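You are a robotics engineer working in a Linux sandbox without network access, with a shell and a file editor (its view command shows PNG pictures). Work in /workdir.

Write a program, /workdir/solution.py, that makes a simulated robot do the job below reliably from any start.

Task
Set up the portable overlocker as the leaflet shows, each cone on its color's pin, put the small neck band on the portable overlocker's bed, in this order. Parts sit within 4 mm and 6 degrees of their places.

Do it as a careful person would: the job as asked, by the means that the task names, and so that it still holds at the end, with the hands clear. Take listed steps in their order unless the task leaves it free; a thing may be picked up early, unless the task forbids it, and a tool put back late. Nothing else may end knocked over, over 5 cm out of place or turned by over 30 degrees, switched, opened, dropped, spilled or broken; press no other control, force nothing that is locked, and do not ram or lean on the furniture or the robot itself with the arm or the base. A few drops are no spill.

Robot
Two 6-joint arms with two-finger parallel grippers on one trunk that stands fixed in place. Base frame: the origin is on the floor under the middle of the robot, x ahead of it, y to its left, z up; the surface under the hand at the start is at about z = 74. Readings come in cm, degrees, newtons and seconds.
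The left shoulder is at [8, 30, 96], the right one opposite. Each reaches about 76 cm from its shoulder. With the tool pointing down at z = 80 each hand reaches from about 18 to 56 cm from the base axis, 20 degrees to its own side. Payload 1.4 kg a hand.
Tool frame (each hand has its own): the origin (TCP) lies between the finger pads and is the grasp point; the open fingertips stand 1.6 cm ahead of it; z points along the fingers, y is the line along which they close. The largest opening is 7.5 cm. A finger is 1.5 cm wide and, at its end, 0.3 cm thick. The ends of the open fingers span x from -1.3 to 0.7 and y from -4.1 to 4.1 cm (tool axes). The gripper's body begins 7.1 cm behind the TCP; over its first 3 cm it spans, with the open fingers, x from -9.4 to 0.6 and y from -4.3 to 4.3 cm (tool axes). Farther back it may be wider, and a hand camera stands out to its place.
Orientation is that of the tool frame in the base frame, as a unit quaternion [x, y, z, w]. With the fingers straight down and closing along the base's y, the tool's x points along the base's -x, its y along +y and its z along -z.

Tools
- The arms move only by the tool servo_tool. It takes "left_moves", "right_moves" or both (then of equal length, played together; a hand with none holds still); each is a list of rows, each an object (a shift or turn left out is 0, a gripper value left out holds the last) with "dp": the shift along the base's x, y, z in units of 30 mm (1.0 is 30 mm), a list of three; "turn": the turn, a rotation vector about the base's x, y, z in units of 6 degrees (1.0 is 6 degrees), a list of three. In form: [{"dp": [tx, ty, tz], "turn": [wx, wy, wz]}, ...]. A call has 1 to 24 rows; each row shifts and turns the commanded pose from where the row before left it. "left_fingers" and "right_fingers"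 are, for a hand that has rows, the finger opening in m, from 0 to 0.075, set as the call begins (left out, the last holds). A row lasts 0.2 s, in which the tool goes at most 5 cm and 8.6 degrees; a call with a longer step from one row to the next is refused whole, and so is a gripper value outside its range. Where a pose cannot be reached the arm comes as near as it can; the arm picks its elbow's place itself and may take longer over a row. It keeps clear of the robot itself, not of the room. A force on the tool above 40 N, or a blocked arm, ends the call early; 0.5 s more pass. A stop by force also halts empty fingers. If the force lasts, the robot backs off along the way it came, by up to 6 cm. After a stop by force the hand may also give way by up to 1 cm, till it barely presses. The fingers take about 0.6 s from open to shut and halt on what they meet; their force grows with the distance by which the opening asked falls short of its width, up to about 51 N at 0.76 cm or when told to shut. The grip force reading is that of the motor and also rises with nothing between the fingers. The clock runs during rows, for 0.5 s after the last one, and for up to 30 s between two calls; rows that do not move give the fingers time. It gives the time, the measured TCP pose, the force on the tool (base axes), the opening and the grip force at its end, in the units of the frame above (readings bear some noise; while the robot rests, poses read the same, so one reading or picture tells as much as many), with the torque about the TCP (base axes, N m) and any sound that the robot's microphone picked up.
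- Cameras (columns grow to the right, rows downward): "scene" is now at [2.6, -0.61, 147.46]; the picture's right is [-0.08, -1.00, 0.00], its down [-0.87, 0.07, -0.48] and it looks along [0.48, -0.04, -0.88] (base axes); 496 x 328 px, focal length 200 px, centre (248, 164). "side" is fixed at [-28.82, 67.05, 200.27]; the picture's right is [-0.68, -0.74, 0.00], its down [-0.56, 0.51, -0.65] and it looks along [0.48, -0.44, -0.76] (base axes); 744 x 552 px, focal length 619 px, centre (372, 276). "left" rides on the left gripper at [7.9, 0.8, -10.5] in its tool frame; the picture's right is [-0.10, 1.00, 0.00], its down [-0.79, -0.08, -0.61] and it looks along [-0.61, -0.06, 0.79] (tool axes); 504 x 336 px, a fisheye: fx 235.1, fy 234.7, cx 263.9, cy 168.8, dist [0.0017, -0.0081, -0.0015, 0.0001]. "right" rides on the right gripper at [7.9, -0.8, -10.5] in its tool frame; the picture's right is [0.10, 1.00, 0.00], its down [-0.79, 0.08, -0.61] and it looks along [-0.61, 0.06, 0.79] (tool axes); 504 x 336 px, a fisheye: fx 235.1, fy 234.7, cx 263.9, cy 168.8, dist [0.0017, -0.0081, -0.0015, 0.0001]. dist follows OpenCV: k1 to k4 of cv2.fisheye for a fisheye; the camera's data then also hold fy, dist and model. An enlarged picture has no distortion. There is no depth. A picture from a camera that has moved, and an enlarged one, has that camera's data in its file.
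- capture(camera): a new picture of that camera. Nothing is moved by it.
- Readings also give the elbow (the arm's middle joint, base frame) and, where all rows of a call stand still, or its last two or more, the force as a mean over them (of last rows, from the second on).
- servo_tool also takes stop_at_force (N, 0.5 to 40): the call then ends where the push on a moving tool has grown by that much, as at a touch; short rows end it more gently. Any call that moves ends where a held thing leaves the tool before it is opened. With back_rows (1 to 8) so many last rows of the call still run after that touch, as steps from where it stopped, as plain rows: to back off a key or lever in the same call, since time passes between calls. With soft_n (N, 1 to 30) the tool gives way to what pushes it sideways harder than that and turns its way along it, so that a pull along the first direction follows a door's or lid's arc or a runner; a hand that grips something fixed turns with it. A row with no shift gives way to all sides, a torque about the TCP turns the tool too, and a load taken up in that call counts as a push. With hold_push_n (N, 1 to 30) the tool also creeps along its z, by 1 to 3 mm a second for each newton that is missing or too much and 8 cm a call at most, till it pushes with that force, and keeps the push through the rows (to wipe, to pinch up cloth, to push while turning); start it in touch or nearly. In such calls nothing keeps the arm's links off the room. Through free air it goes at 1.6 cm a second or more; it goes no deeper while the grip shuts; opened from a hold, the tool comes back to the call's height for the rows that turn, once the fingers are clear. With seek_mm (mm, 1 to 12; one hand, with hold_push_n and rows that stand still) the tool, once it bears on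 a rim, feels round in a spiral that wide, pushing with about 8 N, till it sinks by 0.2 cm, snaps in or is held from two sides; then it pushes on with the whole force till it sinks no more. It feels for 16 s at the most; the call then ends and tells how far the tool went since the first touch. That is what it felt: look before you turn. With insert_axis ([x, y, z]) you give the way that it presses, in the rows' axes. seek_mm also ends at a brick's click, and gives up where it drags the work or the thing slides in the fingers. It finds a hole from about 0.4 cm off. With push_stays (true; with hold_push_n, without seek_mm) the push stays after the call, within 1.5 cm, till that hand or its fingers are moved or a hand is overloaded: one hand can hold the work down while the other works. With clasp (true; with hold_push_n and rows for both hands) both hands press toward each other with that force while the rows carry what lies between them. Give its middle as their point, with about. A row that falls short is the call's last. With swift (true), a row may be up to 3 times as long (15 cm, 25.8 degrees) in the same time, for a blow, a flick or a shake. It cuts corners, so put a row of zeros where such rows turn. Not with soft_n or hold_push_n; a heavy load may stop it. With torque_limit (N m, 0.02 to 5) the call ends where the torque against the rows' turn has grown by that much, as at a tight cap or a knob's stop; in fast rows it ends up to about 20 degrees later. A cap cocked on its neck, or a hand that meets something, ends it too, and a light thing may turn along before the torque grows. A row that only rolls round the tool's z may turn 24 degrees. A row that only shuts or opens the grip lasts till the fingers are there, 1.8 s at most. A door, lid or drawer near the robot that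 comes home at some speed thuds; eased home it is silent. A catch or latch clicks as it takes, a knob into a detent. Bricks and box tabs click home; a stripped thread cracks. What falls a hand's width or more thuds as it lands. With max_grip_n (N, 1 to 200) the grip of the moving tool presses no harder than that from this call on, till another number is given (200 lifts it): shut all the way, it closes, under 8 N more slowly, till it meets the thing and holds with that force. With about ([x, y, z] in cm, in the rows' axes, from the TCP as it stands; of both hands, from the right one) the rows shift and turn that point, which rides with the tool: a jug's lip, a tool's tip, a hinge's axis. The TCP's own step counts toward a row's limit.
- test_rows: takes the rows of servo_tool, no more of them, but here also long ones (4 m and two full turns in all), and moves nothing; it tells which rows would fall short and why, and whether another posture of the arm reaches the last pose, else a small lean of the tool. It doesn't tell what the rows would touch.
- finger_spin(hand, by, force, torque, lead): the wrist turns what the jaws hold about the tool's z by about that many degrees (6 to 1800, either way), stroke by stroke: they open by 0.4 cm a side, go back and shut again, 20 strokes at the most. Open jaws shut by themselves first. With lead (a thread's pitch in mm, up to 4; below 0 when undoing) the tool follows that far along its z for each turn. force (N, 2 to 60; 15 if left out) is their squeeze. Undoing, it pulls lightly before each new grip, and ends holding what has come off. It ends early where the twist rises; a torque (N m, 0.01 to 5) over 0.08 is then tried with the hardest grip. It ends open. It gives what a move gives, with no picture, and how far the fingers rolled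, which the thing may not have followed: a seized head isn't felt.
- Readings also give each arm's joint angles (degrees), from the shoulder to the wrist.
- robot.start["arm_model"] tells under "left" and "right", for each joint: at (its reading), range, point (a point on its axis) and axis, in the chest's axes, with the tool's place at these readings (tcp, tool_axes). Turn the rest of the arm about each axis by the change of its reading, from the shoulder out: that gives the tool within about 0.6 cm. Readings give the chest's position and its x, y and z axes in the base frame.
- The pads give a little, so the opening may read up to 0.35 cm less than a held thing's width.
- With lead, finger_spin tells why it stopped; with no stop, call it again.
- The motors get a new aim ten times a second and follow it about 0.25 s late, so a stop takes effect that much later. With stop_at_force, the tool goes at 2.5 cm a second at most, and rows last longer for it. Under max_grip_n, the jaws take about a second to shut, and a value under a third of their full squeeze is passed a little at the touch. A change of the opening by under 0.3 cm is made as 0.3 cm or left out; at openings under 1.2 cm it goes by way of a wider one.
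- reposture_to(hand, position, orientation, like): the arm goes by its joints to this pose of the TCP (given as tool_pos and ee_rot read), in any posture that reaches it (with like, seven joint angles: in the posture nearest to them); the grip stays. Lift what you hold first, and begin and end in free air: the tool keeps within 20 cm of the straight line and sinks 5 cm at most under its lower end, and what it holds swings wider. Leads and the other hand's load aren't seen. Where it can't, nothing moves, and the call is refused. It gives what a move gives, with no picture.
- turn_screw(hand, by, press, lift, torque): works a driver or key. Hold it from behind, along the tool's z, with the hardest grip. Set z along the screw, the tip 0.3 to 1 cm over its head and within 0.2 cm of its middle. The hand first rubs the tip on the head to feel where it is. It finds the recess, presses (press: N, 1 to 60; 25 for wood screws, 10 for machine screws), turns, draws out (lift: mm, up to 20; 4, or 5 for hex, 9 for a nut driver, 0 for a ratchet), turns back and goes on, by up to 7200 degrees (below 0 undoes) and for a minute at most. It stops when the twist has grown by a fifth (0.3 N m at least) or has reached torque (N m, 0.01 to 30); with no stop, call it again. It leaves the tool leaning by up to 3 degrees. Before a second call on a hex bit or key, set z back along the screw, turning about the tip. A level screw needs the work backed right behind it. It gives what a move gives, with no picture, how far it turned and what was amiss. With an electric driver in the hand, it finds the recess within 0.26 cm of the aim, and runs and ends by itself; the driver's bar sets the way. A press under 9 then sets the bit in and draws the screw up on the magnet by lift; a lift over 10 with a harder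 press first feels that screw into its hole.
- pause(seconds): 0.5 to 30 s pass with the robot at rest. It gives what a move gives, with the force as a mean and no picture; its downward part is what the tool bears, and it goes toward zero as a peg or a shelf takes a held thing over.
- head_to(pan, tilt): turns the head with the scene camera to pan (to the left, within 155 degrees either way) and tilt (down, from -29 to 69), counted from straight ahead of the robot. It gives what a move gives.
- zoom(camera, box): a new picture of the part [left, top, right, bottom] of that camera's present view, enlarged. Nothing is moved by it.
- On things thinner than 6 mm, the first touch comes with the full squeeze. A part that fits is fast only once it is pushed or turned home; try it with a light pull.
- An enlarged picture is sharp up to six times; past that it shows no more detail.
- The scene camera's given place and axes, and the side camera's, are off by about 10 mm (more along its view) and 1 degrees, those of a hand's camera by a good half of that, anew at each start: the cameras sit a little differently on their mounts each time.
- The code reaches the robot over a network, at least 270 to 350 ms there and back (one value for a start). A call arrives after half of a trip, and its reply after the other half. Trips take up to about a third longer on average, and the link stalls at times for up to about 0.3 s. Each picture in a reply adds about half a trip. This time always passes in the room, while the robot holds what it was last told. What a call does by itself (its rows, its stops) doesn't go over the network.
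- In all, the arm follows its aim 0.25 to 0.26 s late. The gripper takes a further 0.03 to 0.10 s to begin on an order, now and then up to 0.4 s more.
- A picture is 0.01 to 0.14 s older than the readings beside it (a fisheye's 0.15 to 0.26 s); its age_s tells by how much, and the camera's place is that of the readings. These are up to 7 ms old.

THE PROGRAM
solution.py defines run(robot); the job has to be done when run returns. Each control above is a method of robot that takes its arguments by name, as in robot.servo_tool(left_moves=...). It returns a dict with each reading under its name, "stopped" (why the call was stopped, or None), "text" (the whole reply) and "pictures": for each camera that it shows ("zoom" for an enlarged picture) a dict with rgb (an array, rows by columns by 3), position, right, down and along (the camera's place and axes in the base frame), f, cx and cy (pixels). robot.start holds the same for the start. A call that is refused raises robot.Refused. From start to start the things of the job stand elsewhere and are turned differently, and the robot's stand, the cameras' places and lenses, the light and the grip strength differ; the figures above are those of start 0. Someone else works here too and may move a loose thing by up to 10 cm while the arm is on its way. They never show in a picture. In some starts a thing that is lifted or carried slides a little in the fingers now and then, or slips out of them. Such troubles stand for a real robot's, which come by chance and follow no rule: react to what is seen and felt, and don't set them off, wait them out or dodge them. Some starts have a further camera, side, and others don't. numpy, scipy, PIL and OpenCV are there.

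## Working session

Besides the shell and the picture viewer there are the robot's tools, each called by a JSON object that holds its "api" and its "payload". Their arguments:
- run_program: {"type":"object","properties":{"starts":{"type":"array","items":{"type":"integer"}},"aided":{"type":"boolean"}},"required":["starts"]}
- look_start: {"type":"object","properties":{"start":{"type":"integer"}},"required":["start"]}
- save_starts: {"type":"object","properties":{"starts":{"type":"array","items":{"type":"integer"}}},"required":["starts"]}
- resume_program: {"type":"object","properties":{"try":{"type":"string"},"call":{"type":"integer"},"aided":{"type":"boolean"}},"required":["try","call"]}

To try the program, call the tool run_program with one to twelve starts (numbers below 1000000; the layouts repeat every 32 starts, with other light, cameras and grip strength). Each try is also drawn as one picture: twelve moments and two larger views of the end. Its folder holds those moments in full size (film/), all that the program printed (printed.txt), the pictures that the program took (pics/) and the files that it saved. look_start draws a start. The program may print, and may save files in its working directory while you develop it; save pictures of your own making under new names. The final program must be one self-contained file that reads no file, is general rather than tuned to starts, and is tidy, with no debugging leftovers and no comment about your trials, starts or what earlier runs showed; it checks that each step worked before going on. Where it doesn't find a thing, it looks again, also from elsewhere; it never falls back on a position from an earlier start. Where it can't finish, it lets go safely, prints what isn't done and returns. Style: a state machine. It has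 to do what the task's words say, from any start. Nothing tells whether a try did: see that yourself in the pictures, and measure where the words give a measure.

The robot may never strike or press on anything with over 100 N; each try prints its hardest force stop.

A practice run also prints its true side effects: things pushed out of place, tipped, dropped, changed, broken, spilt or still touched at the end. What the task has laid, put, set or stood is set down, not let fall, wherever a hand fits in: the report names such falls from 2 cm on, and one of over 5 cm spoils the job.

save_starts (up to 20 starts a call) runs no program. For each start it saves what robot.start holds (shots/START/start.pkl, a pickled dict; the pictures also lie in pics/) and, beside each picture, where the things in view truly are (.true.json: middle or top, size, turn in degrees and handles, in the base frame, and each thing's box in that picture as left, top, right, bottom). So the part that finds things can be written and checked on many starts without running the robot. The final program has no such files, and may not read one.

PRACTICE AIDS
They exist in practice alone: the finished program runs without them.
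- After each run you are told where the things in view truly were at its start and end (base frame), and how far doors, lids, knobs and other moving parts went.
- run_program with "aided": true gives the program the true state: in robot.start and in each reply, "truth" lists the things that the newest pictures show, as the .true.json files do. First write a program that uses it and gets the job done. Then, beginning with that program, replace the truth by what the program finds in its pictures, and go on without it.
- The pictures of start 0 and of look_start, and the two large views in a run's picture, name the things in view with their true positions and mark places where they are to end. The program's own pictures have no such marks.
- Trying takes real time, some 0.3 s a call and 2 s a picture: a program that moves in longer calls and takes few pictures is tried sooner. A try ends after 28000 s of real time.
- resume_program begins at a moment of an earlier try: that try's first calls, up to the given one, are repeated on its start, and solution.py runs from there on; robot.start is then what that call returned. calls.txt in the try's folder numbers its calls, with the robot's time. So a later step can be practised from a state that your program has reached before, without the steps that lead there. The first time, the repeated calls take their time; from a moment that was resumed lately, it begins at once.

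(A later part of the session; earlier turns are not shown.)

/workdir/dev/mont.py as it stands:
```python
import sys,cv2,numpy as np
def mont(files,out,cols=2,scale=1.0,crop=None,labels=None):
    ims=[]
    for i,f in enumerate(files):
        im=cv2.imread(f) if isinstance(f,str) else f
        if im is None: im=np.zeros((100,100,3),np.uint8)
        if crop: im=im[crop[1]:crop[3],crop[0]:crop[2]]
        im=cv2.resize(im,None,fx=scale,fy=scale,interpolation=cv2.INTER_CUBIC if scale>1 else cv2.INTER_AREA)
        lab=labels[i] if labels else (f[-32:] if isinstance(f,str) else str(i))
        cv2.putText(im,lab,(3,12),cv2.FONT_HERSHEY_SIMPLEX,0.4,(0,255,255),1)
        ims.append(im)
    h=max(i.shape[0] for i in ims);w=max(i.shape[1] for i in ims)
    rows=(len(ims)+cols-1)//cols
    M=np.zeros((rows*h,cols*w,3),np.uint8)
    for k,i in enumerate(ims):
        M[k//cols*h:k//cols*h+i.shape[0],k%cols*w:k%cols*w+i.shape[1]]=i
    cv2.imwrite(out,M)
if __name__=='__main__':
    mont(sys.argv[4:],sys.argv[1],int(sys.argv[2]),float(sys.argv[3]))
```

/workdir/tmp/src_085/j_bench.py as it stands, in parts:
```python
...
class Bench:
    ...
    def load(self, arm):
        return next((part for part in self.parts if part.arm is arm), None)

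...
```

```bash
cd /workdir && rm -rf tmp/src_tidy && cp -r src tmp/src_tidy && cp tmp/solution_085.py solution.py && rm -rf src && cp -r tmp/src_085 src && md5sum solution.py && cat src/k_skills.py
```

```text
a3da2d28ca6c19d79c1c26252a7d3143  solution.py


# --------------------------------------------------------------------------- the skills

RETRY_SHIFTS = 0.14 * np.array([0 * X, 0 * X, -X, Y, X, -Y, -2.2 * X, 2.2 * X])
ALLOWED_LEAN = 1.2  # degrees; the tree's middle is then 3 mm from its place
Witness = Enum('Witness', 'HEAD HAND')  # who looks on from a second side: the scene camera or the other hand's


class Hands(Bench):
    """What the arms can do with the parts."""

    def find_close(self, part, arm, doubt, search):
        """Finds the part with the hand's camera; once it has been found, other parts may hide it from a closer look."""
        picture, before = self.hand_look(arm), part.pose
        if self.refit(part, [picture], doubt, search) >= (0.26 if part.kind.soft else 0.42):
            return
        hidden = np.any([body.hides(before(part.kind.skin), picture.pose.p) for body in self.things(part)], axis=0).mean()
        if hidden > 0.5 and not (search or part.arm):
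            part.pose = before
            return
        if not part.arm:
            self.doubt_place(part)
        raise Setback('the %s is not where it was' % part.name)

    def approach(self, part, arm, grasp, site):
        """Brings the open hand before the part and finds the part from there; tells if it lies as planned."""
        arm.fingers(grasp.opening, max_grip_n=200)
        self.go(arm, site.tool.shifted(site.way))
        before, tilt = part.pose, 7 if part.kind.round else 1.5
        self.find_close(part, arm, spread(0.3, 2) if part.seen_close else spread((0.6, 0.6, 0.4), (tilt, tilt, 3)), True)
        as_planned = norm(part.middle - before(part.kind.middle)) < 1.2 and norm(before.twist_to(part.pose)[3:]) < 7
        as_planned, part.seen_close = as_planned or part.seen_close, True
        return as_planned

    def close_in(self, part, arm, hold, way, tight=False):
        """Brings the open hand by sight to its hold, a pose in the part's frame."""
        arm.exit = arm.tool
        if not arm.settle((part.pose @ hold).shifted(0.38 * way)):
            raise Setback('the hand did not get to the %s' % part.name)
        self.find_close(part, arm, spread(0.2, 1.5), False)
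        tool = part.pose @ hold
        if part.kind.soft:
            tool = tool.shifted(0.6 * Z)
        elif tight:
            tool = self.straddle(arm, tool)
        if not arm.settle(tool):
            raise Setback('the hand met something at the %s' % part.name)

    @staticmethod
    def straddle(arm, tool):
        """Gets the fingers round a part that only just fits: one goes down first and pushes it under the gap."""
        tip = Pose((0, MAX_OPENING / 2, FINGER_TIP))
        for aside, height, roll in ((0.6, 2.4, 11), (0.6, 0.5, 11), (-0.3, 0.5, 11), (-0.6, 0.5, 0)):
            station = tool @ tip @ Pose(aside * Y, spin(roll * X)) @ tip.inv()
            if arm.glide(station.shifted(height * Z), 0.6, stop_at_force=GUARD)['stopped']:
                raise Setback('the %s hand met something' % arm.name)
        return tool @ Pose(-0.6 * Y)

    def grip(self, part, arm, grasp, hold):
        """Shuts the fingers on the part, which is then this arm's load; cloth is gathered along the table."""
        if part.kind.soft:
            arm.creep(2.5, 3)
            arm.send([STILL] * 5, 0, hold_push_n=3, insert_axis=[0, 0, -1], max_grip_n=part.kind.squeeze)
            part.pose = (arm.tool @ hold.inv()).shifted(0.5 * Z)
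        else:
            arm.fingers(0, max_grip_n=part.kind.squeeze)
        if not grasp.holds(arm.opening):
            arm.fingers(grasp.opening)
            raise Setback('the grasp missed the %s' % part.name)
        centring = (hold.inv()(part.kind.middle) - arm.tool.local(part.middle))[1] * Y
        part.arm, part.grasp, part.grip, part.handled = arm, grasp, (arm.tool.inv() @ part.pose).shifted(centring), True
        part.ride()

    def release(self, part):
        part.arm.fingers(part.grasp.opening)
        part.arm = part.grasp = part.grip = None
        part.examined = False

    def lift(self, part, height):
        arm = part.arm
        stopped = arm.glide(arm.tool.shifted(height * Z), 0.8)['stopped']
        part.ride()
        if stopped:
            self.release(part)
            raise Setback('the %s did not come up' % part.name)
        arm.exit = None

    def let_go(self, part, arm, way):
        """Opens the hand, if it still holds the part, and draws it back."""
        if part.arm:
            self.release(part)
        arm.exit = arm.tool.shifted(way)
        self.withdraw(arm)

    def withdraw(self, arm):
        """Takes the hand out of close quarters, if it is in any."""
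        target, arm.exit = arm.exit, None
        stopped = target and arm.glide(target, 1.2)['stopped']
        if self.load(arm):
            self.load(arm).ride()
        if stopped:
            raise Setback('the %s hand met something as it drew back' % arm.name)

    def see_held(self, part, search=False, from_head=False):
        """Finds with the hand's own camera, and the scene camera if asked, how the part lies in it; cloth is only felt."""
        arm = part.arm
        if arm.opening < SHUT or part.kind.soft and not part.grasp.holds(arm.opening):
            raise Setback('the %s has slipped out' % part.name)
        pictures = [self.hand_look(arm)]
        if part.kind.soft:
            return
        if from_head:
            pictures.append(self.head_look(part.middle))
        doubt, before = turned(spread((0.25, 0.08, 0.25), (1.5, 3, 1.5)), arm.tool.R), part.pose
        quality = self.refit(part, pictures, doubt, search, widen=True)
        unmoved = part.kind.round and norm(part.pose.p - before.p) < 0.3
        if quality < (0.28 if unmoved else 0.38):
            raise Setback('the %s is not in the hand as it was' % part.name)

    def watcher(self, part, point, all_eyes):
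        """A way to find the held part's foot near the point from two sides, with the other hand's camera and the head's.

        The holding hand's own camera joins in if asked, or where the other views do not cross.
        """
        arm, postures, places = self.rig.other(part.arm), [], []
        for _ in range(2):
            joints = self.viewpoint(arm, point + np.outer([0.3, 1.2, 2.2], Z), (14, 34), other_sides(point, places), part)
            if joints is not None:
                p, R = arm.true_poses(Posture(arm.side, joints))
                postures.append(joints)
                places.append(Pose(p[0], R[0])(arm.mount.p))
        if not postures:
            return partial(self.see_held, part, from_head=all_eyes)
        bearings = np.radians([heading(place - point) for place in (*places, self.rig.view.pose.p)])
        all_eyes = all_eyes or np.sin(bearings[:, None] - bearings).max() < 0.45

        def watch():
            pictures = [self.hand_look(part.arm)] if all_eyes else []
            for joints in sorted(postures, key=lambda posture: travel(posture, arm.joints)):
                if travel(joints, arm.joints) > 1.5:
                    self.travel_to(arm, joints)
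                picture = self.hand_look(arm)
                pictures += [picture, arm.close_up(picture, point + 1.5 * Z, 60)]
            pictures += [self.head_look(point + 8 * Z), self.head_look(part.mark)]
            if self.refit(part, pictures, spread((0.45, 0.45, 0.2), 2.5)) < 0.3:
                raise Setback('the %s is not in the hand as it was' % part.name)

        return watch

    @staticmethod
    def tool_for(part, goal, near):
        """The tool pose, close to near in its turn, that puts the held part at the goal."""
        now = near.R @ part.grip.R
        if part.kind.round:
            R = spin_onto(now[:, 2], goal.R[:, 2]) @ now
        else:
            R = max(goal.R @ part.kind.symmetries, key=lambda option: np.trace(option.T @ now))
        return Pose(goal.p, R) @ part.grip.inv()

    def line_up(self, part, goal):
        """Takes the held part to the goal in short steps; as long as the joints keep sliding, they steer it finely."""
        arm, height = part.arm, part.pose.p[2] - goal.p[2]
        for left in np.linspace(height, 0, int(np.clip(height / 0.28, 1, 4)) + 1)[1:]:
            miss = (part.pose.p - goal.p) * (X + Y)
            target = goal.shifted(left * Z + unit(miss) * min(0.4 * norm(miss), 0.08))
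            tool = self.tool_for(part, target, arm.tool)
            if norm(arm.tool.twist_to(tool)[3:]) > 15:
                raise Setback('the %s has turned in the hand' % part.name)
            stopped = arm.glide(tool, stop_at_force=GUARD)['stopped']
            part.ride()
            if stopped or norm(part.pose.p - target.p) > 1.5:
                raise Setback('the %s did not get over its place' % part.name)

    def lower(self, part, goal, push, least):
        """Lowers the held part till it rests or is at the least height over the goal; tells its height."""
        arm = part.arm
        arm.exit = arm.exit or arm.tool
        arm.creep(part.pose.p[2] - goal.p[2] - least, push)
        part.ride()
        return part.pose.p[2] - goal.p[2]

    def put_down(self, part, goal):
        """Lowers the held part onto a level top."""
        self.line_up(part, goal.shifted(2 * Z))
        if self.lower(part, goal, 3, -2.5) > 1.7:
            raise Setback('the %s meets something on its way down' % part.name)

    def insert(self, part, step, goal):
        """Lines the held part up over its guide and lowers it to its seat; where it meets the rim, it tries again."""
        arm, mouth = part.arm, goal.shifted(step.mouth * Z)
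        look = partial(self.see_held, part, from_head=step.witness is Witness.HEAD)
        sight_line = upright(0 * Z, heading(part.pose.p - arm.tool(arm.mount.p)))
        for attempt, shift in enumerate(sight_line(RETRY_SHIFTS)):
            if step.witness is Witness.HAND and attempt in (0, 1, 4):
                look = self.watcher(part, mouth.p, attempt > 0)
            if attempt or step.witness:
                look()
            for _ in range(3):
                self.line_up(part, mouth.shifted(shift + 1.2 * Z))
                look()
                if norm((part.pose.p - mouth.p - shift)[:2]) < 0.4 and (goal.inv() @ part.pose).tilt < 2.5:
                    break
            if step.corner is None or goal.tilt > 10 or not self.corner_in(part, mouth.shifted(shift), step.corner, look):
                self.line_up(part, mouth.shifted(shift + 0.3 * Z))
            height = self.lower(part, goal, 3, step.mouth - 2)
            for push in (6, 11):
                if step.drop + 0.3 < height < step.mouth - 0.9:
                    height = self.lower(part, goal, push, -0.6)
            if height < max(step.drop + 0.42, min(step.mouth - 1.5, 1.8)):
                return
            self.lift(part, step.drop + step.rise - height)
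        raise Setback('the %s does not go in' % part.name)

    def corner_in(self, part, mouth, corner, look):
        """Dips a corner of the held part into its tray, draws it against the walls and levels the part, if there is room."""
        arm, side = part.arm, np.sign(corner)
        tipped = Pose(corner, spin(np.cross(Z, side * [5, 11, 0]))) @ Pose(-corner)
        over, inside = Pose(Z - 0.3 * side) @ tipped, Pose(0.4 * side - 0.8 * Z)
        stations = [mouth @ pose for pose in (over, over.shifted(-1.8 * Z), inside @ tipped, inside)]
        tools = [self.tool_for(part, station, arm.tool) for station in stations]
        joints, room = arm.joints_to(np.array([tool.p for tool in tools]), np.array([tool.R for tool in tools]))
        if room.min() < 1 or arm.clearance(joints, arm.opening, self.obstacles(arm, part)).min() < 0:
            return False
        arm.exit = arm.tool
        for station in stations:
            if arm.glide(self.tool_for(part, station, arm.tool), 0.3, stop_at_force=GUARD)['stopped']:
                raise Setback('the %s is caught on its way in' % part.name)
            part.ride()
            if station is stations[0]:
                look()
        return True

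    def drop_in(self, part, goal):
        """Opens the hand over the seat; a part that stays up on its guide is gripped again before it can topple."""
        arm, grasp = part.arm, part.grasp
        self.release(part)
        part.pose = Pose((part.pose.p + goal.p) / 2, part.pose.R)
        quality = self.refit(part, [self.hand_look(arm), self.head_look(part.middle)], spread((0.3, 0.3, 0.7), (3, 3, 1)))
        if quality > 0.5 and part.pose.p[2] > goal.p[2] + 0.8:
            self.grip(part, arm, grasp, part.pose.inv() @ arm.tool)
            raise Setback('the %s has not dropped into its seat' % part.name)

    def tip_in(self, part, goal):
        """Lets a part that leans on its end down along the opening finger, and draws it against that end of its seat."""
        arm = part.arm
        self.release(part)
        part.pose = goal
        arm.glide(arm.tool.shifted(1.5 * unit((arm.tool.p - goal.p) * (X + Y))), 0.3)

    def see_lean(self, part, foot, witness):
        """How far a part leans within the play that its foot has, as its lower end and its bar's ends show; 0 if unclear."""
        pictures = [self.hand_look(witness)] + [self.head_look(part.pose(part.kind.mark + end * X)) for end in (-10, 10)]
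        part.pose = Pose(foot, part.pose.R)
        quality = self.refit(part, pictures, spread(0.08, 2), pivot=foot)
        return part.pose.tilt if quality > 0.55 and part.pose.tilt < 4.5 else 0

    @staticmethod
    def right_up(part, foot):
        """Swings the held part about its foot till it should be plumb."""
        righting = spin(1.1 * spin_of(spin_onto(part.pose.R[:, 2], Z)))
        part.arm.glide(Pose(foot, righting) @ Pose(-foot) @ part.arm.tool, 0.15, stop_at_force=GUARD / 2)
        part.ride()

    def stand_plumb(self, part, foot):
        """Lets go of a tall part with play in its seat so that it stays plumb; one that sinks aside is gripped again."""
        arm, witness, grasp, hold = part.arm, self.rig.other(part.arm), part.grasp, None
        for _ in range(20):
            if hold:
                arm.glide(part.pose @ hold, 0.3, stop_at_force=GUARD / 2)
                self.grip(part, arm, grasp, hold)
            for _ in range(4):
                if self.see_lean(part, foot, witness) < 0.35:
                    break
                self.right_up(part, foot)
            hold = part.grip.inv()
            self.release(part)
            self.rig.call('pause', seconds=2.0)
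            if self.see_lean(part, foot, witness) < ALLOWED_LEAN:
                return
        print('not done: the %s still leans by %.1f degrees' % (part.name, part.pose.tilt))

    def bare_share(self, part):
        """How much of the held part's grey peg the scene camera shows where its stand would cover it."""
        picture = self.head_look(part.pose.p)
        across = unit(np.cross(part.pose.p - picture.pose.p, Z))
        points = part.pose.p + np.outer(np.linspace(0.8, 2.2, 8), Z) + np.linspace(-1.2, 1.2, 9)[:, None, None] * across
        tint = Picture.sample(picture.image, picture.project(points)) / self.rig.view.white
        return (np.ptp(tint, axis=2) < 0.3 * tint.max(2)).mean(1).max()

    def draw_out(self, part, way):
        """Rights a part in its stand and rocks it up out of that; a stand that clings to it is put down again."""
        arm, rocking = part.arm, np.diff(2.7 * np.sin(np.arange(MAX_ROWS + 1) * np.pi / 3))
        self.right_up(part, part.pose.p)
        start = part.pose
        if start.p[2] < TABLE_TOP + 2:
            self.block = Body(part.kind.stand, start)
        for _ in range(3):
            rows = [row_of(np.r_[0.085 * Z, turn * start.R[:, 1]]) for turn in rocking]
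            arm.send(rows, about=(part.pose.p - arm.tool.p).tolist())
            part.ride()
            self.lift(part, start.p[2] + part.kind.lift - part.pose.p[2])
            if self.bare_share(part) > 0.35:
                return
            if self.lower(part, start, 3, -0.5) > 2.5:
                self.lift(part, 2.5)
                return
        self.let_go(part, arm, way)
        raise Setback('the %s sticks in its stand' % part.name)

    def check_seat(self, part, arm, goal):
        """Whether the part is seen to sit at the goal; in doubt it is looked at again from elsewhere."""
        picture, seen = self.hand_look(arm), False
        for width in (1, 2, 4):
            if picture:
                doubt = width ** 2 * spread((0.25, 0.25, 0.4), 2)
                seen = self.refit(part, [picture, self.head_look(part.mark)], doubt) > 0.52
            if seen and part.sits_at(goal):
                return True
            picture = width < 4 and self.look_at(part.pose(part.kind.skin[:12]), (20, 36), without=part)
        if not seen:
            for arm in self.rig.arms:
                self.park(arm)
            part.lose()
        return False

    def check_cloth(self, part, arm):
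        """Whether the cloth lies on the bed, where it makes a patch of its size that is darker than the white top."""
        self.park(arm)
        x, y = np.meshgrid(np.arange(-15.5, -4.4, 0.25), np.arange(-26, -7.9, 0.25))
        points = self.machine.pose(np.dstack([x, y, 0 * x + BED_TOP + 0.2]))
        picture = self.head_look(points.mean((0, 1)))
        shade = Picture.sample(picture.value, picture.project(points))
        area = (shade < 0.86 * np.percentile(shade, 90)).sum() * 0.25 ** 2
        if area < 0.68 * np.prod(np.ptp(part.kind.skin, axis=0)[:2]):
            part.lose()
        return part.pose is not None
```

```bash
cd /workdir && cat src/l_job.py && ls runs | tail -30
```

```text
# --------------------------------------------------------------------------- the job

class Step:
    """A part of this kind goes to its seat, a pose in the machine's frame.

    It meets its guide mouth above the seat, and is let go at most drop above the seat.
    A witness helps where the hand's own camera cannot tell well enough where the part is.
    With a corner it goes in with that one first.
    Where no hand can bring it in level, it may go in at one of its leans, which are poses in the seat's frame.
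    """

    def __init__(self, name, kind, seat, mouth, drop=0.0, witness=None, corner=None, leans=()):
        self.name, self.kind, self.seat, self.corner = name, kind, seat, corner
        self.mouth, self.drop, self.witness, self.leans = mouth, drop, witness, [Pose(), *leans]
        self.rise = mouth - drop + 1.8  # so far over where it is let go, the part is clear of its guide
        self.part, self.setbacks = None, 0


def leaflet():
    """The stages of the job in their order; within a stage the order is free."""
    holder, far_corner = holder_kind(), np.array([5.2, -1.95, 0])
    on_end = [Pose(4.2 * end * X, spin(40 * end * Y)) @ Pose(-5.2 * end * X) for end in (1, -1)]
    return [
        [Step('bed extension', extension_kind(), upright((-13.1, -17, BASE_TOP), 90), 1.4, 1.4, Witness.HEAD)],
        [Step('trim catcher', catcher_kind(), Pose((9.74, -29.74, 1.2)), 1.05, 0.0, Witness.HEAD, far_corner, on_end)],
        [Step('cone holder', holder, Pose((x, 0, PLATE_TOP)), 7.5) for x in PINS.values()],
        [Step(colour + ' cone', cone_kind(colour), Pose((x, 0, 3.9)), 7.1) for colour, x in PINS.items()],
        [Step('thread tree', tree_kind(), Pose((0, 0, PLATE_TOP)), 3.2, witness=Witness.HAND)],
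        [Step('neck band', band_kind(), upright((-11.2, -17.4, BED_TOP), 90), 3.0)]]


State = Enum('State', 'START SURVEY CALIBRATE EXAMINE PLAN SEARCH APPROACH GRASP CARRY SEAT SET_DOWN HAND_OVER '
                      'CHECK RECOVER PUT_AWAY GIVE_UP END')
SETBACKS_A_STEP = 10
UNREADABLE = (ValueError, IndexError, cv2.error)  # what a picture that shows nothing of use may raise


class Job:
    """The state machine; each state has a method that does its work and returns the next state."""

    def __init__(self, robot):
        self.robot, self.stages = robot, leaflet()
        self.steps = [step for stage in self.stages for step in stage]
        self.hands = Hands(robot, [Part(step.name, step.kind) for step in self.steps])
        self.arms = self.hands.rig.arms
        self.step, self.part, self.leg, self.hold, self.lean = self.steps[0], None, None, None, Pose()
        self.setbacks_in_hand = 0

    def run(self):
        state = State.START
        while state is not State.END:
            try:
                state = getattr(self, state.name.lower())()
            except (Setback, self.robot.Refused, *UNREADABLE) as trouble:
                print('setback:', trouble)
                self.step.setbacks += 1
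                state = State.RECOVER if self.step.setbacks < SETBACKS_A_STEP + 5 else State.END
        undone = [step.name for step in self.steps if not step.part]
        print('not done: ' + ', '.join(undone) if undone else 'all done')

    @property
    def goal(self):
        return self.hands.machine.pose @ self.step.seat

    @property
    def held(self):
        return next((part for part in self.hands.parts if part.arm), None)

    def start(self):
        for arm in self.arms:
            self.hands.unfold(arm)
        return State.SURVEY

    def survey(self):
        if self.hands.table is None:
            pan, tilt = HEAD_POSES[self.step.setbacks % len(HEAD_POSES)]
            self.hands.rig.call('head_to', pan=pan, tilt=tilt)
        for arm in self.arms:
            self.hands.park(arm)
        self.hands.survey(self.step.part is not None)
        if all(step.part for step in self.steps):
            return State.END
        return State.PLAN if all(arm.calibrated for arm in self.arms) else State.CALIBRATE

    def calibrate(self):
        for arm in self.arms[::-1]:
            if not arm.calibrated:
                self.hands.calibrate(arm)
                self.hands.park(arm)
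        return State.PLAN

    def plan(self):
        """Chooses the next step of the present stage, a part for it, and the first leg of its way."""
        hands = self.hands
        if self.step.setbacks > SETBACKS_A_STEP + 1 and not self.step.part:
            raise Setback('the %s has taken too many attempts' % self.step.name)
        for self.part in hands.parts:
            if self.part.pose and self.part.ambiguous and not self.held:
                return State.EXAMINE
        steps = next(todo for stage in self.stages for todo in [[step for step in stage if not step.part]] if todo)
        busy = [self.held] if self.held else [part for part in hands.parts if part.seen_close and part.pose and not part.seat]
        for self.lean, hands.heaps_yield, self.step in product(steps[0].leans, (False, True), steps):
            parts = [part for part in busy or hands.parts if part.kind is self.step.kind and part.pose and not part.seat]
            for self.part in sorted(parts, key=lambda part: -part.pose.p[0]):
                self.leg = self.planner().plan(hands.table_stops(self.part), hands.air_stops(self.part))
                if self.leg:
                    return State.CARRY if self.part.arm else State.APPROACH
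        for self.step, self.part in product(steps, hands.parts):
            if self.part.kind is self.step.kind and not self.part.pose and not busy:
                return State.SEARCH
        self.step = steps[0]
        for part in hands.parts:
            if part.kind is self.step.kind and part.pose and not (part.seat or part.arm) and part.score < SURE:
                hands.doubt_place(part)
        raise Setback('no way to bring the %s to its place' % self.step.name)

    def planner(self):
        part, step = self.part, self.step
        held = part.arm and Hold(part.arm, part.grasp.at(part.grip.inv()), None, 0.0)
        return Planner(self.arms, part.kind, part.pose, self.goal.shifted(step.drop * Z) @ self.lean, step.rise,
                       self.hands.scenery(part), held)

    def search(self):
        if not self.hands.search(self.part):
            self.step.setbacks += 3
            raise Setback('the %s is nowhere to be seen' % self.part.name)
        return State.PLAN

    def examine(self):
        self.hands.examine(self.part)
        return State.SURVEY

    def approach(self):
        hands, part, leg = self.hands, self.part, self.leg
        hands.park(hands.rig.other(leg.arm))
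        self.hold = part.pose.inv() @ leg.pick.tool
        as_planned = hands.approach(part, leg.arm, leg.grasp, leg.pick)
        return State.CHECK if part.sits_at(self.goal) else State.GRASP if as_planned else State.PLAN

    def grasp(self):
        hands, part, leg = self.hands, self.part, self.leg
        hands.close_in(part, leg.arm, self.hold, leg.pick.way, leg.grasp.opening < leg.grasp.width + 0.5)
        hands.grip(part, leg.arm, leg.grasp, self.hold)
        self.setbacks_in_hand = 0
        if part.kind.stand and part.pose.tilt < 10:
            hands.draw_out(part, leg.pick.way)
        else:
            hands.lift(part, part.kind.lift)
        hands.see_held(part, search=True)
        return State.CARRY

    def carry(self):
        hands, part, leg = self.hands, self.part, self.leg
        hands.park(hands.rig.other(leg.arm))
        rise = self.step.rise if leg.final else 0 if leg.taker else part.kind.lift
        hands.bring(part, hands.tool_for(part, leg.target.shifted(rise * Z), leg.place.tool))
        hands.see_held(part, search=True)
        if leg.final:
            return State.SEAT
        self.step.setbacks += 1
        return State.HAND_OVER if leg.taker else State.SET_DOWN

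    def seat(self):
        hands, part = self.hands, self.part
        if part.kind.soft:
            hands.put_down(part, self.goal)
        else:
            hands.insert(part, self.step, self.goal @ self.lean)
        if self.step.drop:
            hands.drop_in(part, self.goal)
        elif self.lean.tilt > 10:
            hands.tip_in(part, self.goal)
        elif part.kind.stand:
            hands.stand_plumb(part, self.goal.p)
        hands.let_go(part, self.leg.arm, self.leg.place.way)
        return State.CHECK

    def check(self):
        """Looks whether the part is in its place; one that is not will be taken anew."""
        hands, part = self.hands, self.part
        part.seen_close, part.score = False, 0.0
        if not (hands.check_cloth(part, self.leg.arm) if part.kind.soft else hands.check_seat(part, self.leg.arm, self.goal)):
            raise Setback('the %s is not in its place' % part.name)
        self.step.part, part.seat, part.pose = part, self.step.seat, self.goal
        for arm in self.arms:
            arm.disfavour = 0.0
        return State.SURVEY

    def set_down(self):
        self.hands.put_down(self.part, self.leg.target)
        self.hands.let_go(self.part, self.leg.arm, self.leg.place.way)
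        self.part.pose = self.part.kind.settled(self.part.pose)
        if not self.part.kind.boxy:
            self.part.lose()
        return State.SURVEY

    def hand_over(self):
        hands, part, giver, taker = self.hands, self.part, self.leg.arm, self.leg.taker
        hold, opening = self.leg.target.inv() @ taker.site.tool, part.grasp.opening
        if not part.kind.round and (part.pose.R.T @ self.leg.target.R)[0, 0] < 0:
            hold = Pose(R=spin(180 * Z)) @ hold
        part.seen_close = False
        hands.approach(part, taker.arm, taker.grasp, taker.site)
        hands.close_in(part, taker.arm, hold, taker.site.way)
        hands.grip(part, taker.arm, taker.grasp, hold)
        giver.fingers(opening)
        giver.exit, taker.arm.exit = giver.tool.shifted(self.leg.place.way), None
        hands.withdraw(giver)
        hands.see_held(part, search=True)
        hands.park(giver)
        return State.PLAN

    def recover(self):
        """Takes stock after a setback: a part that fell is lost, and one that keeps making trouble is put away."""
        if self.held:
            self.hands.rig.call('pause', seconds=1.0)
            if self.held.arm.opening < SHUT:
                self.held.lose()
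        for arm in sorted(self.arms, key=lambda arm: self.hands.load(arm) is not None):
            self.hands.withdraw(arm)
        if self.leg:
            self.leg.grasp.cost += 0.3
            self.leg.arm.disfavour += 0.15
        self.setbacks_in_hand += 1
        spent = self.step.setbacks >= SETBACKS_A_STEP
        if self.held and (spent or self.setbacks_in_hand > 1) and self.step.setbacks < SETBACKS_A_STEP + 2:
            return State.PUT_AWAY
        if spent or not self.held:
            return State.GIVE_UP if spent else State.SURVEY
        self.hands.see_held(self.held, search=True)
        return State.PLAN

    def put_away(self):
        """Sets the held part down on the table, or back into its stand, so that it can be taken anew."""
        hands, part = self.hands, self.held
        self.part = part
        hands.park(hands.rig.other(part.arm))
        in_stand = [hands.block.pose] if part.kind.stand else []
        for stop in in_stand + sorted(hands.table_stops(part), key=lambda stop: stop.tilt // 10):
            planner = self.planner()
            site = best_site(part.arm, part.kind, planner.held.grasp, stop, part.kind.lift,
                             [body for body in planner.obstacles if body is not hands.block or stop not in in_stand], True)
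            if site:
                hands.go(part.arm, site.tool.shifted(part.kind.lift * Z))
                if stop in in_stand:
                    hands.insert(part, self.step, stop)
                else:
                    hands.put_down(part, stop)
                arm = part.arm
                hands.let_go(part, arm, site.way)
                hands.park(arm)
                part.lose()
                return State.RECOVER
        raise Setback('no place to put the %s down' % part.name)

    def give_up(self):
        """Lowers what is still held till it rests, lets go, and takes the arms away."""
        part = self.held
        if part:
            part.arm.creep(min(part.pose(part.kind.skin)[:, 2]) - TABLE_TOP, 2)
            self.hands.let_go(part, part.arm, APPROACH * unit(Z - part.arm.tool.R[:, 2]))
        for arm in self.arms:
            self.hands.park(arm)
        return State.END


def run(robot):
    Job(robot).run()
083_start216
083_start217
083_start218
083_start219
083_start220
083_start221
084_start222
084_start223
084_start224
084_start225
084_start226
084_start227
085_start227
085_start228
085_start229
085_start230
085_start231
085_start232
086_start233
086_start234
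086_start235
086_start236
086_start237
086_start238
087_start215
087_start223
087_start229
087_start233
087_start234
087_start236
```

```bash
cd /workdir && cat dev/bands.py && ls runs/086_start234 && cat runs/086_start234/printed.txt | tail -40 && sed -n 1,30p src/d_models.py && grep -n "def band_kind" -A22 src/f_parts.py
```

```text
import sys,glob,os,subprocess
fs=[]
for d in sys.argv[1:]:
    ps=sorted(glob.glob(d+'/pics/*.png'),key=lambda p:int(os.path.basename(p).split('_')[0]))
    k=max(i for i,p in enumerate(ps) if p.endswith('scene.png'))
    if ps[k-1].endswith('zoom.png'): fs.append(ps[k-1])
print(len(fs),[f.split('/')[1] for f in fs])
subprocess.run(['python','dev/mont.py','tmp/bands.png','6','0.62']+fs)
calls.txt
film
film.png
pics
printed.txt
solution.py
setback: the left arm did not arrive
setback: the left arm did not arrive
setback: the left arm did not arrive
all done


# --------------------------------------------------------------------------- the things of the job

# The overlocker's frame lies on the table under the tree's socket, with x along the row of pins.
PINS = {'blue': 12.2, 'green': 5.2, 'red': -5.2, 'yellow': -12.2}
PLATE_TOP, PIN_TOP, SOCKET_TOP, BASE_TOP, BED_TOP = 3.5, 11.0, 6.7, 2.2, 9.5
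MACHINE_MIDDLE, TRAY = np.array([0, -12, 5.0]), (9.66, -29.7)


def machine_shapes():
    shapes = [
        Box((-16.07, 15.8), (-4.65, 3.88), (0, PLATE_TOP), 0.27, 'white'),
        Box((-16.08, 16.0), (-26.95, -4.78), (0.5, 2.36), 0.4, 'teal', 0.7, foot=0.5),
        Box((-10.23, 0.97), (-26.45, -7.23), (BASE_TOP, BED_TOP), 0.27, 'white', crease=0.3),
        Hull([(x, y, z) for x in (1, 15.8) for y, z in ((-16, 2), (-5, 2), (-5, 8), (-5.8, 10), (-8, 10.9), (-16, 10.9))]),
        Box((1.1, 15.86), (-26.65, -15.8), (BASE_TOP, BED_TOP), 0.3, 'white', 0.5, foot=0),
        Hull([(x, y, z) for x in (0.98, 16)
              for y, z in ((-26.8, 8.9), (-26.8, 9.6), (-26, 11.2), (-24, 12.6), (-15.7, 12.6), (-15.7, 8.9))]),
        Box((4.1, 16.1), (-23.0, -15.8), (7, 25.6), 1.7, 'white', 0.3, foot=0),
        Box((-3.72, 4.14), (-22.96, -16.05), (16.7, 25.54), 0.6, 'teal', foot=1),
        Box((-2.6, 0.3), (-23.4, -17.8), (BED_TOP, 10.6), weight=0),
        Box((-1.8, 0.3), (-21.3, -17.8), (BED_TOP, 16.7), weight=0),
        Box((5, 15), (-24.6, -23), (20.5, 23.5), weight=0),
        Box((16, 17.9), (-23, -16), (9, 16), weight=0),
        Lathe(*TRAY, [(0.53, 0.8), (0.53, 2.15), (0.43, 2.25)], 'teal', foot=0.5, core=(5.44, 2.2)),
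        Patch(*TRAY, 2.26, 0.26, 'lit', 0.4, (5.44, 2.2), mouth=True),
        Wire([(-9.9, -26.5, 2.35), (0.7, -26.5, 2.35)], unit(Z + 0.6 * Y), 'teal'),
        Wire([(1.4, -26.7, 2.35), (15.5, -26.7, 2.35)], unit(Z + 0.6 * Y), 'teal'),
        Box((-1.09, 1.09), (-1.09, 1.09), (PLATE_TOP, SOCKET_TOP), 0, 'grey', crease=0.5, step=0.2, foot=1),
143:def band_kind():
144-    grasps = [Grasp(0.5 * Z, aimed(0, tilt), 0.6, lean_cost(tilt, 0), 3.4, (0.6 if tilt >= 0 else -0.45, 0, FINGER_TIP))
145-              for tilt in range(-30, 41, 10)]
146-    return Kind(band_shapes(), 2, grasps, 6.0, 45, soft=True)
```

```bash
cd /workdir && python dev/bands.py runs/085_start* runs/086_start* ; ls dev
```

```text
12 ['085_start227', '085_start228', '085_start229', '085_start230', '085_start231', '085_start232', '086_start233', '086_start234', '086_start235', '086_start236', '086_start237', '086_start238']
aid.py
arm1.py
arm2.py
ba1.py
ba2.py
bands.py
bench.py
bias.py
build.py
catch.py
chk.py
dbg.py
ed.py
ends.py
feas.py
feas2.py
fing1.py
grip0.py
kin0.py
lg
lib.py
mach0.py
mbench.py
mid
mk
mont.py
off.py
pfit.py
pick0.py
reheld.py
replay.py
slips.py
sm
sv.py
sv2.py
sv3.py
svtest.py
tab.py
tab2.py
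tr.py
unused.py
view0.py
wt.py
wt2.py
x1.py
x10.py
x11.py
x12.py
x13.py
x2.py
x3.py
x4.py
x5.py
x6.py
x7.py
x8.py
x9.py
x_board.py
x_cfg.py
x_cor.py
x_drop.py
x_ext.py
x_faces.py
x_first.py
x_lean.py
x_mid.py
x_plumb.py
x_rel.py
x_rock.py
x_slip.py
x_tidy.py
x_treelog.py
x_wig.py
```

View /workdir/tmp/bands.png

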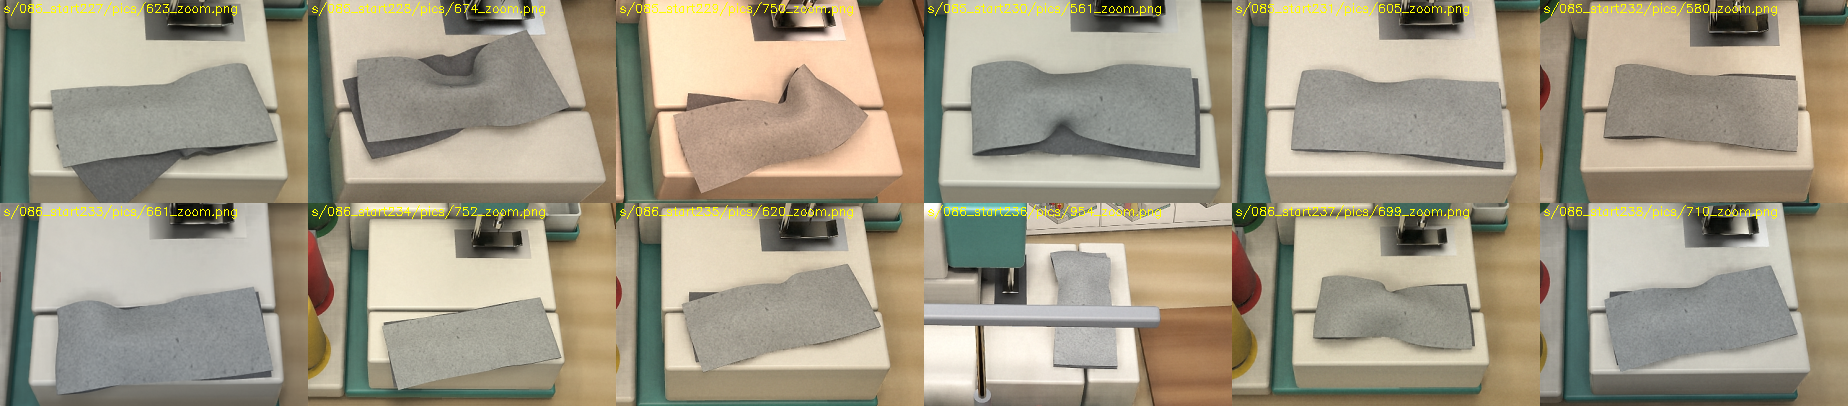

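```bash
cd /workdir && grep -n "def band_shapes" -A10 src/d_models.py; grep -n "def extension_shapes" -A14 src/d_models.py; cat dev/x_tidy.py; cat dev/build.py; cat dev/dbg.py
```

```text
80:def band_shapes():
81-    return [Box((-8.2, 8.2), (-3.45, 3.45), (0, 0.22), 0, 'grey', foot=1)]
51:def extension_shapes():
52-    return [Box((-9.6, 9.6), (-2.75, 2.75), (0, 7.3), 0.35, 'white', crease=0.3)]
53-
54-
55-def catcher_shapes():
56-    core = (4.92, 1.67)
57-    shell = Lathe(0, 0, [(0.28, 0), (0.49, 0.09), (0.58, 0.3), (0.58, 4)], 'grey', core=core)
58-    shell.solid = False
59-    return [shell, Patch(0, 0, 4.01, 0.32, 'lit', 0.7, core, mouth=True), Patch(0, 0, 4.01, 0.56, 'lit', 0.5, core),
60-            Box((-5.1, 5.1), (-1.85, 1.85), (0, 0.25), weight=0),
61-            *(Box((-5.2, 5.2), (2.0 * s, 2.25 * s), (0.4, 4), weight=0) for s in (1, -1)),
62-            *(Box((5.25 * s, 5.5 * s), (-1.95, 1.95), (0.4, 4), weight=0) for s in (1, -1))]
63-
64-
65-def tree_shapes():
_leaflet=leaflet
def leaflet():
    return _leaflet()
_init3=Job.__init__
def init3(self,robot):
    _init3(self,robot)
    self.stages=[self.stages[0],self.stages[-1]]; self.steps=[self.steps[0],self.steps[-1]]
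Job.__init__=init3
def snapshot(job): pass
_pd=Hands.put_down
def put_down(self,part,goal):
    if part.kind.soft: goal=goal@upright((0,1.6,0),np.random.default_rng(int(DBG['clock']*10)).uniform(-6,10))
    _pd(self,part,goal)
Hands.put_down=put_down
_cc=Hands.check_cloth
def check_cloth(self,part,arm):
    r=_cc(self,part,arm)
    if r:
        l=self.machine.pose.inv()@part.pose; print(f'band {DBG["calls"]}: dx {l.p[0]+11:.1f} dy {l.p[1]+17:.1f} yaw {l.yaw-90:.0f} over {self.overhang(part):.1f}')
    else: print('band not seen')
    return r
Hands.check_cloth=check_cloth
_send=Arm.send
def send(self,rows,opening=None,**o):
    r=_send(self,rows,opening,**o)
    if DBG.get('slide'):
        say('  slide',len(rows),opening,o.get('hold_push_n'),DBG['slide'].pose.local(self.tool.p),self.opening,r[self.name+'_force'])
        if opening is not None or o.get('hold_push_n')==2: self.rig.call('capture',camera=self.name)
    return r
Arm.send=send
_sl=Hands.slide
def slide(self,*a):
    DBG['slide']=self.machine
    try: _sl(self,*a)
    finally: DBG['slide']=None
Hands.slide=slide
import glob,sys,base64,pickle
s=''.join(open(f).read() for f in sorted(glob.glob('/workdir/src/[a-z]_*.py')))
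for f in sys.argv[1:]:
    if '@' in f:
        run,call=f.split('@'); d=glob.glob(f'/workdir/runs/{run}*')[0]
        st=pickle.load(open('/workdir/shots/0/start.pkl','rb')); st={k:v for k,v in st.items() if k.startswith(('left','right','pictures'))}
        st['pictures']={k:{**v,'rgb':v['rgb'][:40,:40].copy()} for k,v in st['pictures'].items() if k in('left','right')}
        s+=f'\nRESUME=({call},{base64.b64encode(open(f"{d}/snap{call}.pkl","rb").read())})\nRESUME_START=pickle.loads(base64.b64decode({base64.b64encode(pickle.dumps(st))}))\n'
    else: s+='\n\n'+open('/workdir/dev/'+f+'.py').read()
open('/workdir/solution.py','w').write(s); compile(s,'solution.py','exec'); print(s.count('\n'),'lines',len(s)//1000,'kB')
import pickle,time,traceback,os
np.set_printoptions(suppress=True,precision=2,linewidth=200)
T0=time.time(); DBG={'n':0,'truth':None,'calls':0}; LOGF=open('log.txt','w')
def say(*a): print(f'[{DBG["calls"]}|{DBG.get("clock",0):.0f}|{time.time()-T0:.0f}]',*a,flush=True,file=LOGF)
_call=Rig.call
def call(self,control,**kw):
    try: r=_call(self,control,**kw)
    except Exception as e: say('REFUSED',control,e); raise
    DBG['calls']+=1; DBG['clock']=r.get('clock',DBG.get('clock',0))
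    if r.get('truth') and r.get('pictures'): DBG['truth']=r['truth']
    if r.get('stopped'): say('STOPPED',str(r['stopped'])[:110])
    if 'sound' in r.get('text','').lower(): say('SOUND',[l for l in r['text'].split('\n') if 'sound' in l.lower()])
    DBG['last']=r
    return r
Rig.call=call
def overlay(pic,bodies,tag,others=(),scale=2):
    im=cv2.resize((255*(pic.rgb[...,::-1]/255.)**.75).astype(np.uint8),None,fx=scale,fy=scale,interpolation=cv2.INTER_CUBIC)
    for b in bodies:
        e=Edges(pic,b,[o for o in bodies if o is not b]+list(others),b.pose.p)
        for u,w in zip(e.pixels,e.crease):
            cv2.circle(im,tuple(np.round(((u+.5)*scale-.5)*8).astype(int)),6,(255,255,0) if w else (255,0,255),-1,cv2.LINE_AA,3)
    cv2.imwrite(f'o{DBG["calls"]:04d}_{tag}.jpg',im,[1,85])
def true_machine():
    for t in DBG['truth'] or []:
        if 'top' in t: DBG['M']=upright(t['top'],t['yaw'])@Pose((11,17,-9.5))
    return DBG.get('M')
def versus(bench,part):
    M=true_machine()
    if M is None: return ''
    mine=bench.machine.pose.local(part.middle); C=[t for t in DBG['truth'] if t['name'].split()[-1]==part.name.split()[-1] and 'centre' in t]
    if not C: return 'untold'
    t=min(C,key=lambda t:norm(M.local(t['centre'])-mine))
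    return f"err {mine-M.local(t['centre'])} true tilt {t.get('tilt')} yaw {t.get('yaw')}"
_refit=Bench.refit
def refit(self,part,pictures,cov,search=True,widen=False,pivot=None):
    b=part.pose; q=_refit(self,part,pictures,cov,search,widen,pivot); d=b.twist_to(part.pose)
    say(f'refit {part.name} q{q:.2f} at',self.machine.pose.local(part.pose.p),f't{part.pose.tilt:.1f} y{part.pose.yaw:.1f} d{norm(d[:3]):.2f}/{norm(d[3:]):.1f}',versus(self,part))
    for i,p in enumerate(pictures): overlay(p,[part.body,self.machine],part.name.split()[-1]+str(i),self.things(part))
    return q
Bench.refit=refit
_learn=Arm.learn
def learn(self,pic,lm,others):
    b=self.tool; f=_learn(self,pic,lm,others); d=b.twist_to(self.tool)
    if f<.5 or norm(d[:3])>.3 or norm(d[3:])>.6 or not self.calibrated: say(f'learn {self.name} q{f:.2f} n{DBG["fit"].agreed:.0f}',d if f else '')
    if not self.calibrated: overlay(pic,[lm],'cal',others,1)
    return f
Arm.learn=learn
_fm=Arm.find_mount
def fm(self,pic):
    q,m=_fm(self,pic); say(f'mount {self.name} q{q:.2f}',self.given_mount.twist_to(m),pic.white); return q,m
Arm.find_mount=fm
_survey=Bench.survey
def survey(self,*a):
    p=_survey(self,*a); overlay(p,[self.machine]+[q.body for q in self.parts if q.pose],'survey',scale=1)
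    lost=[q.name for q in self.parts if not q.pose]; say('survey M',self.machine.pose.p,f'{self.machine.pose.yaw:.1f}','lost',lost,'heaps',len(self.heaps))
    return p
Bench.survey=survey
_ex=Bench.examine
def examine(self,part):
    b=part.pose; _ex(self,part); say('examined',b(part.kind.middle),f't{b.tilt:.0f} ->',part.middle,f't{part.pose.tilt:.0f} z',part.pose.R[:,2],versus(self,part))
Bench.examine=examine
_sh=shows_holes
def shows_holes(p,pose):
    r=_sh(p,pose); say('holes',r,f'facing {unit(p.pose.p-pose.p)@pose.R[:,2]:.2f}'); overlay(p,[Body(extension_shapes(),pose)],'under'); return r
_lower=Hands.lower
def lower(self,part,goal,force,least):
    b=goal.local(part.pose.p); h=_lower(self,part,goal,force,least); say(f'lower F{force} from {b} h {h:.2f}',goal.local(part.pose.p)[:2],np.round(DBG['last'].get(part.arm.name+'_force',0))); return h
Hands.lower=lower
_bs=Hands.bare_share
def bare_share(self,part):
    r=_bs(self,part); say('BARE',round(float(r),2),[(t['centre'],t['tilt']) for t in DBG['truth'] or [] if 'fittings' in t['name']]); return r
Hands.bare_share=bare_share
_grip=Hands.grip
def grip(self,part,arm,grasp,hold):
    try: _grip(self,part,arm,grasp,hold)
    finally: say('grip',arm.opening,'of',grasp.width)
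Hands.grip=grip
_follow=Arm.follow
def follow(self,path,speed):
    ok=_follow(self,path,speed)
    if not ok: say('MISS joints',self.joints,'path',np.round(path).astype(int).tolist(),txt(DBG['last']))
    return ok
Arm.follow=follow
_bring=Bench.bring
def bring(self,part,tool):
    t=time.process_time(); _bring(self,part,tool); d=part.arm.tool.p-tool.p; t=time.process_time()-t
    if norm(d[:2])>.8 or t>3: say('bring aside',d,f'{t:.0f}s')
Bench.bring=bring
def traced(name):
    f=getattr(Job,name)
    def g(self):
        if name not in('plan','survey'): say('==',name.upper(),self.step.name)
        try: r=f(self)
        except Setback as e: say('!! SETBACK',e); raise
        except Exception as e: say('!! SETBACK EXC',traceback.format_exc()); raise
        if name=='plan' and r not in(State.SEARCH,State.EXAMINE):
            l=self.leg; d=lambda s:s and f'{s.cost:.1f}(t{angle_between(s.tool.R[:,2],-Z):.0f} h{heading(s.tool.R[:,2]):.0f})'
            say(f'== PLAN {self.step.name} {l.cost:.1f} {l.arm.name} w{l.grasp.width}',self.part.pose.p,d(l.pick),d(l.place),'final' if l.final else f'via {l.target.p} {l.target.yaw:.0f}/{l.target.tilt:.0f}','air' if l.taker else '','yield' if self.hands.heaps_yield else '')
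        return r
    setattr(Job,name,g)
for _s in State:
    if _s is not State.END: traced(_s.name.lower())
def txt(r): return (r['text'].split('clock')[0]+'|'+r['text'].split('head pan')[1][20:]).replace('\n',' ')[:600]
FITS=[]; _fit=fit_pose
def fit_pose(body,pictures,covariance,others=(),pivot=None,search=True,thorough=False):
    pics=[(int(p.rgb.sum()),p.pose,p.white,list(p.blockers)) for p in pictures]
    f=DBG['fit']=_fit(body,pictures,covariance,others,pivot,search,thorough)
    if pictures[0].rgb.shape[1]<600 and len(FITS)<400: FITS.append(dict(call=DBG['calls'],pics=pics,body=body,cov=covariance,others=list(others),pivot=pivot,search=search,fit=f,truth=DBG['truth']))
    return f
def dump():
    import sys,types
    m=types.ModuleType(__name__); m.__dict__.update(globals()); sys.modules[__name__]=m
    pickle.dump(FITS,open('fits.pkl','wb'))
_run=run
def run(robot):
    try: _run(robot)
    finally: dump(); print(f'real {time.time()-T0:.0f}s, cpu {time.process_time():.0f}s, {DBG["calls"]} calls, {__import__("resource").getrusage(0).ru_maxrss>>10} MB')
SETBACKS_A_STEP=int(7)
import io,base64
def snapshot(job):
    import sys,types
    m=types.ModuleType(__name__); m.__dict__.update(globals()); sys.modules[__name__]=m
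    kinds=[s.kind for s in job.steps]
    class P(pickle.Pickler):
        def persistent_id(s,o):
            if o is job.robot: return 'robot'
            if isinstance(o,Kind): return kinds.index(o)
    with open(f'snap{DBG["calls"]}.pkl','wb') as f: P(f).dump(job.__dict__)
def restore(job,data):
    kinds=[s.kind for s in job.steps]; robot=job.robot
    class U(pickle.Unpickler):
        def persistent_load(s,k): return robot if k=='robot' else kinds[k]
        def find_class(s,m,n): return globals()[n] if n in globals() and not m.startswith(('numpy','scipy','builtins','copyreg')) else super().find_class(m,n)
    job.__dict__.update(U(io.BytesIO(data)).load())
_plan=Job.plan
def plan(self):
    snapshot(self); return _plan(self)
Job.plan=plan
RESUME=None
_init=Job.__init__
def init(self,robot):
    if RESUME is None: return _init(self,robot)
    class Fake: start=RESUME_START
    _init(self,Fake); self.robot=robot; restore(self,base64.b64decode(RESUME[1])); DBG['calls']=RESUME[0]
    Job.start=lambda self:State.PLAN
Job.__init__=init
```

View /workdir/start0/pics/000_side.png

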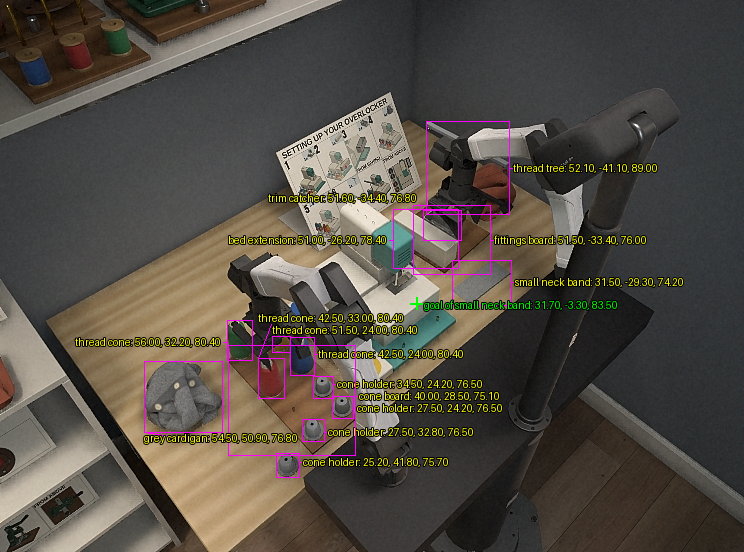

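```bash
cd /workdir && python - <<'E'
import json
for t in json.load(open('shots/0/pics/000_scene.true.json')) if True else []:
    print(t)
E
ls shots/0/pics
```

```text
time_s
things
000_left.json
000_left.png
000_left.true.json
000_right.json
000_right.png
000_right.true.json
000_scene.json
000_scene.png
000_scene.true.json
000_side.json
000_side.png
000_side.true.json
```

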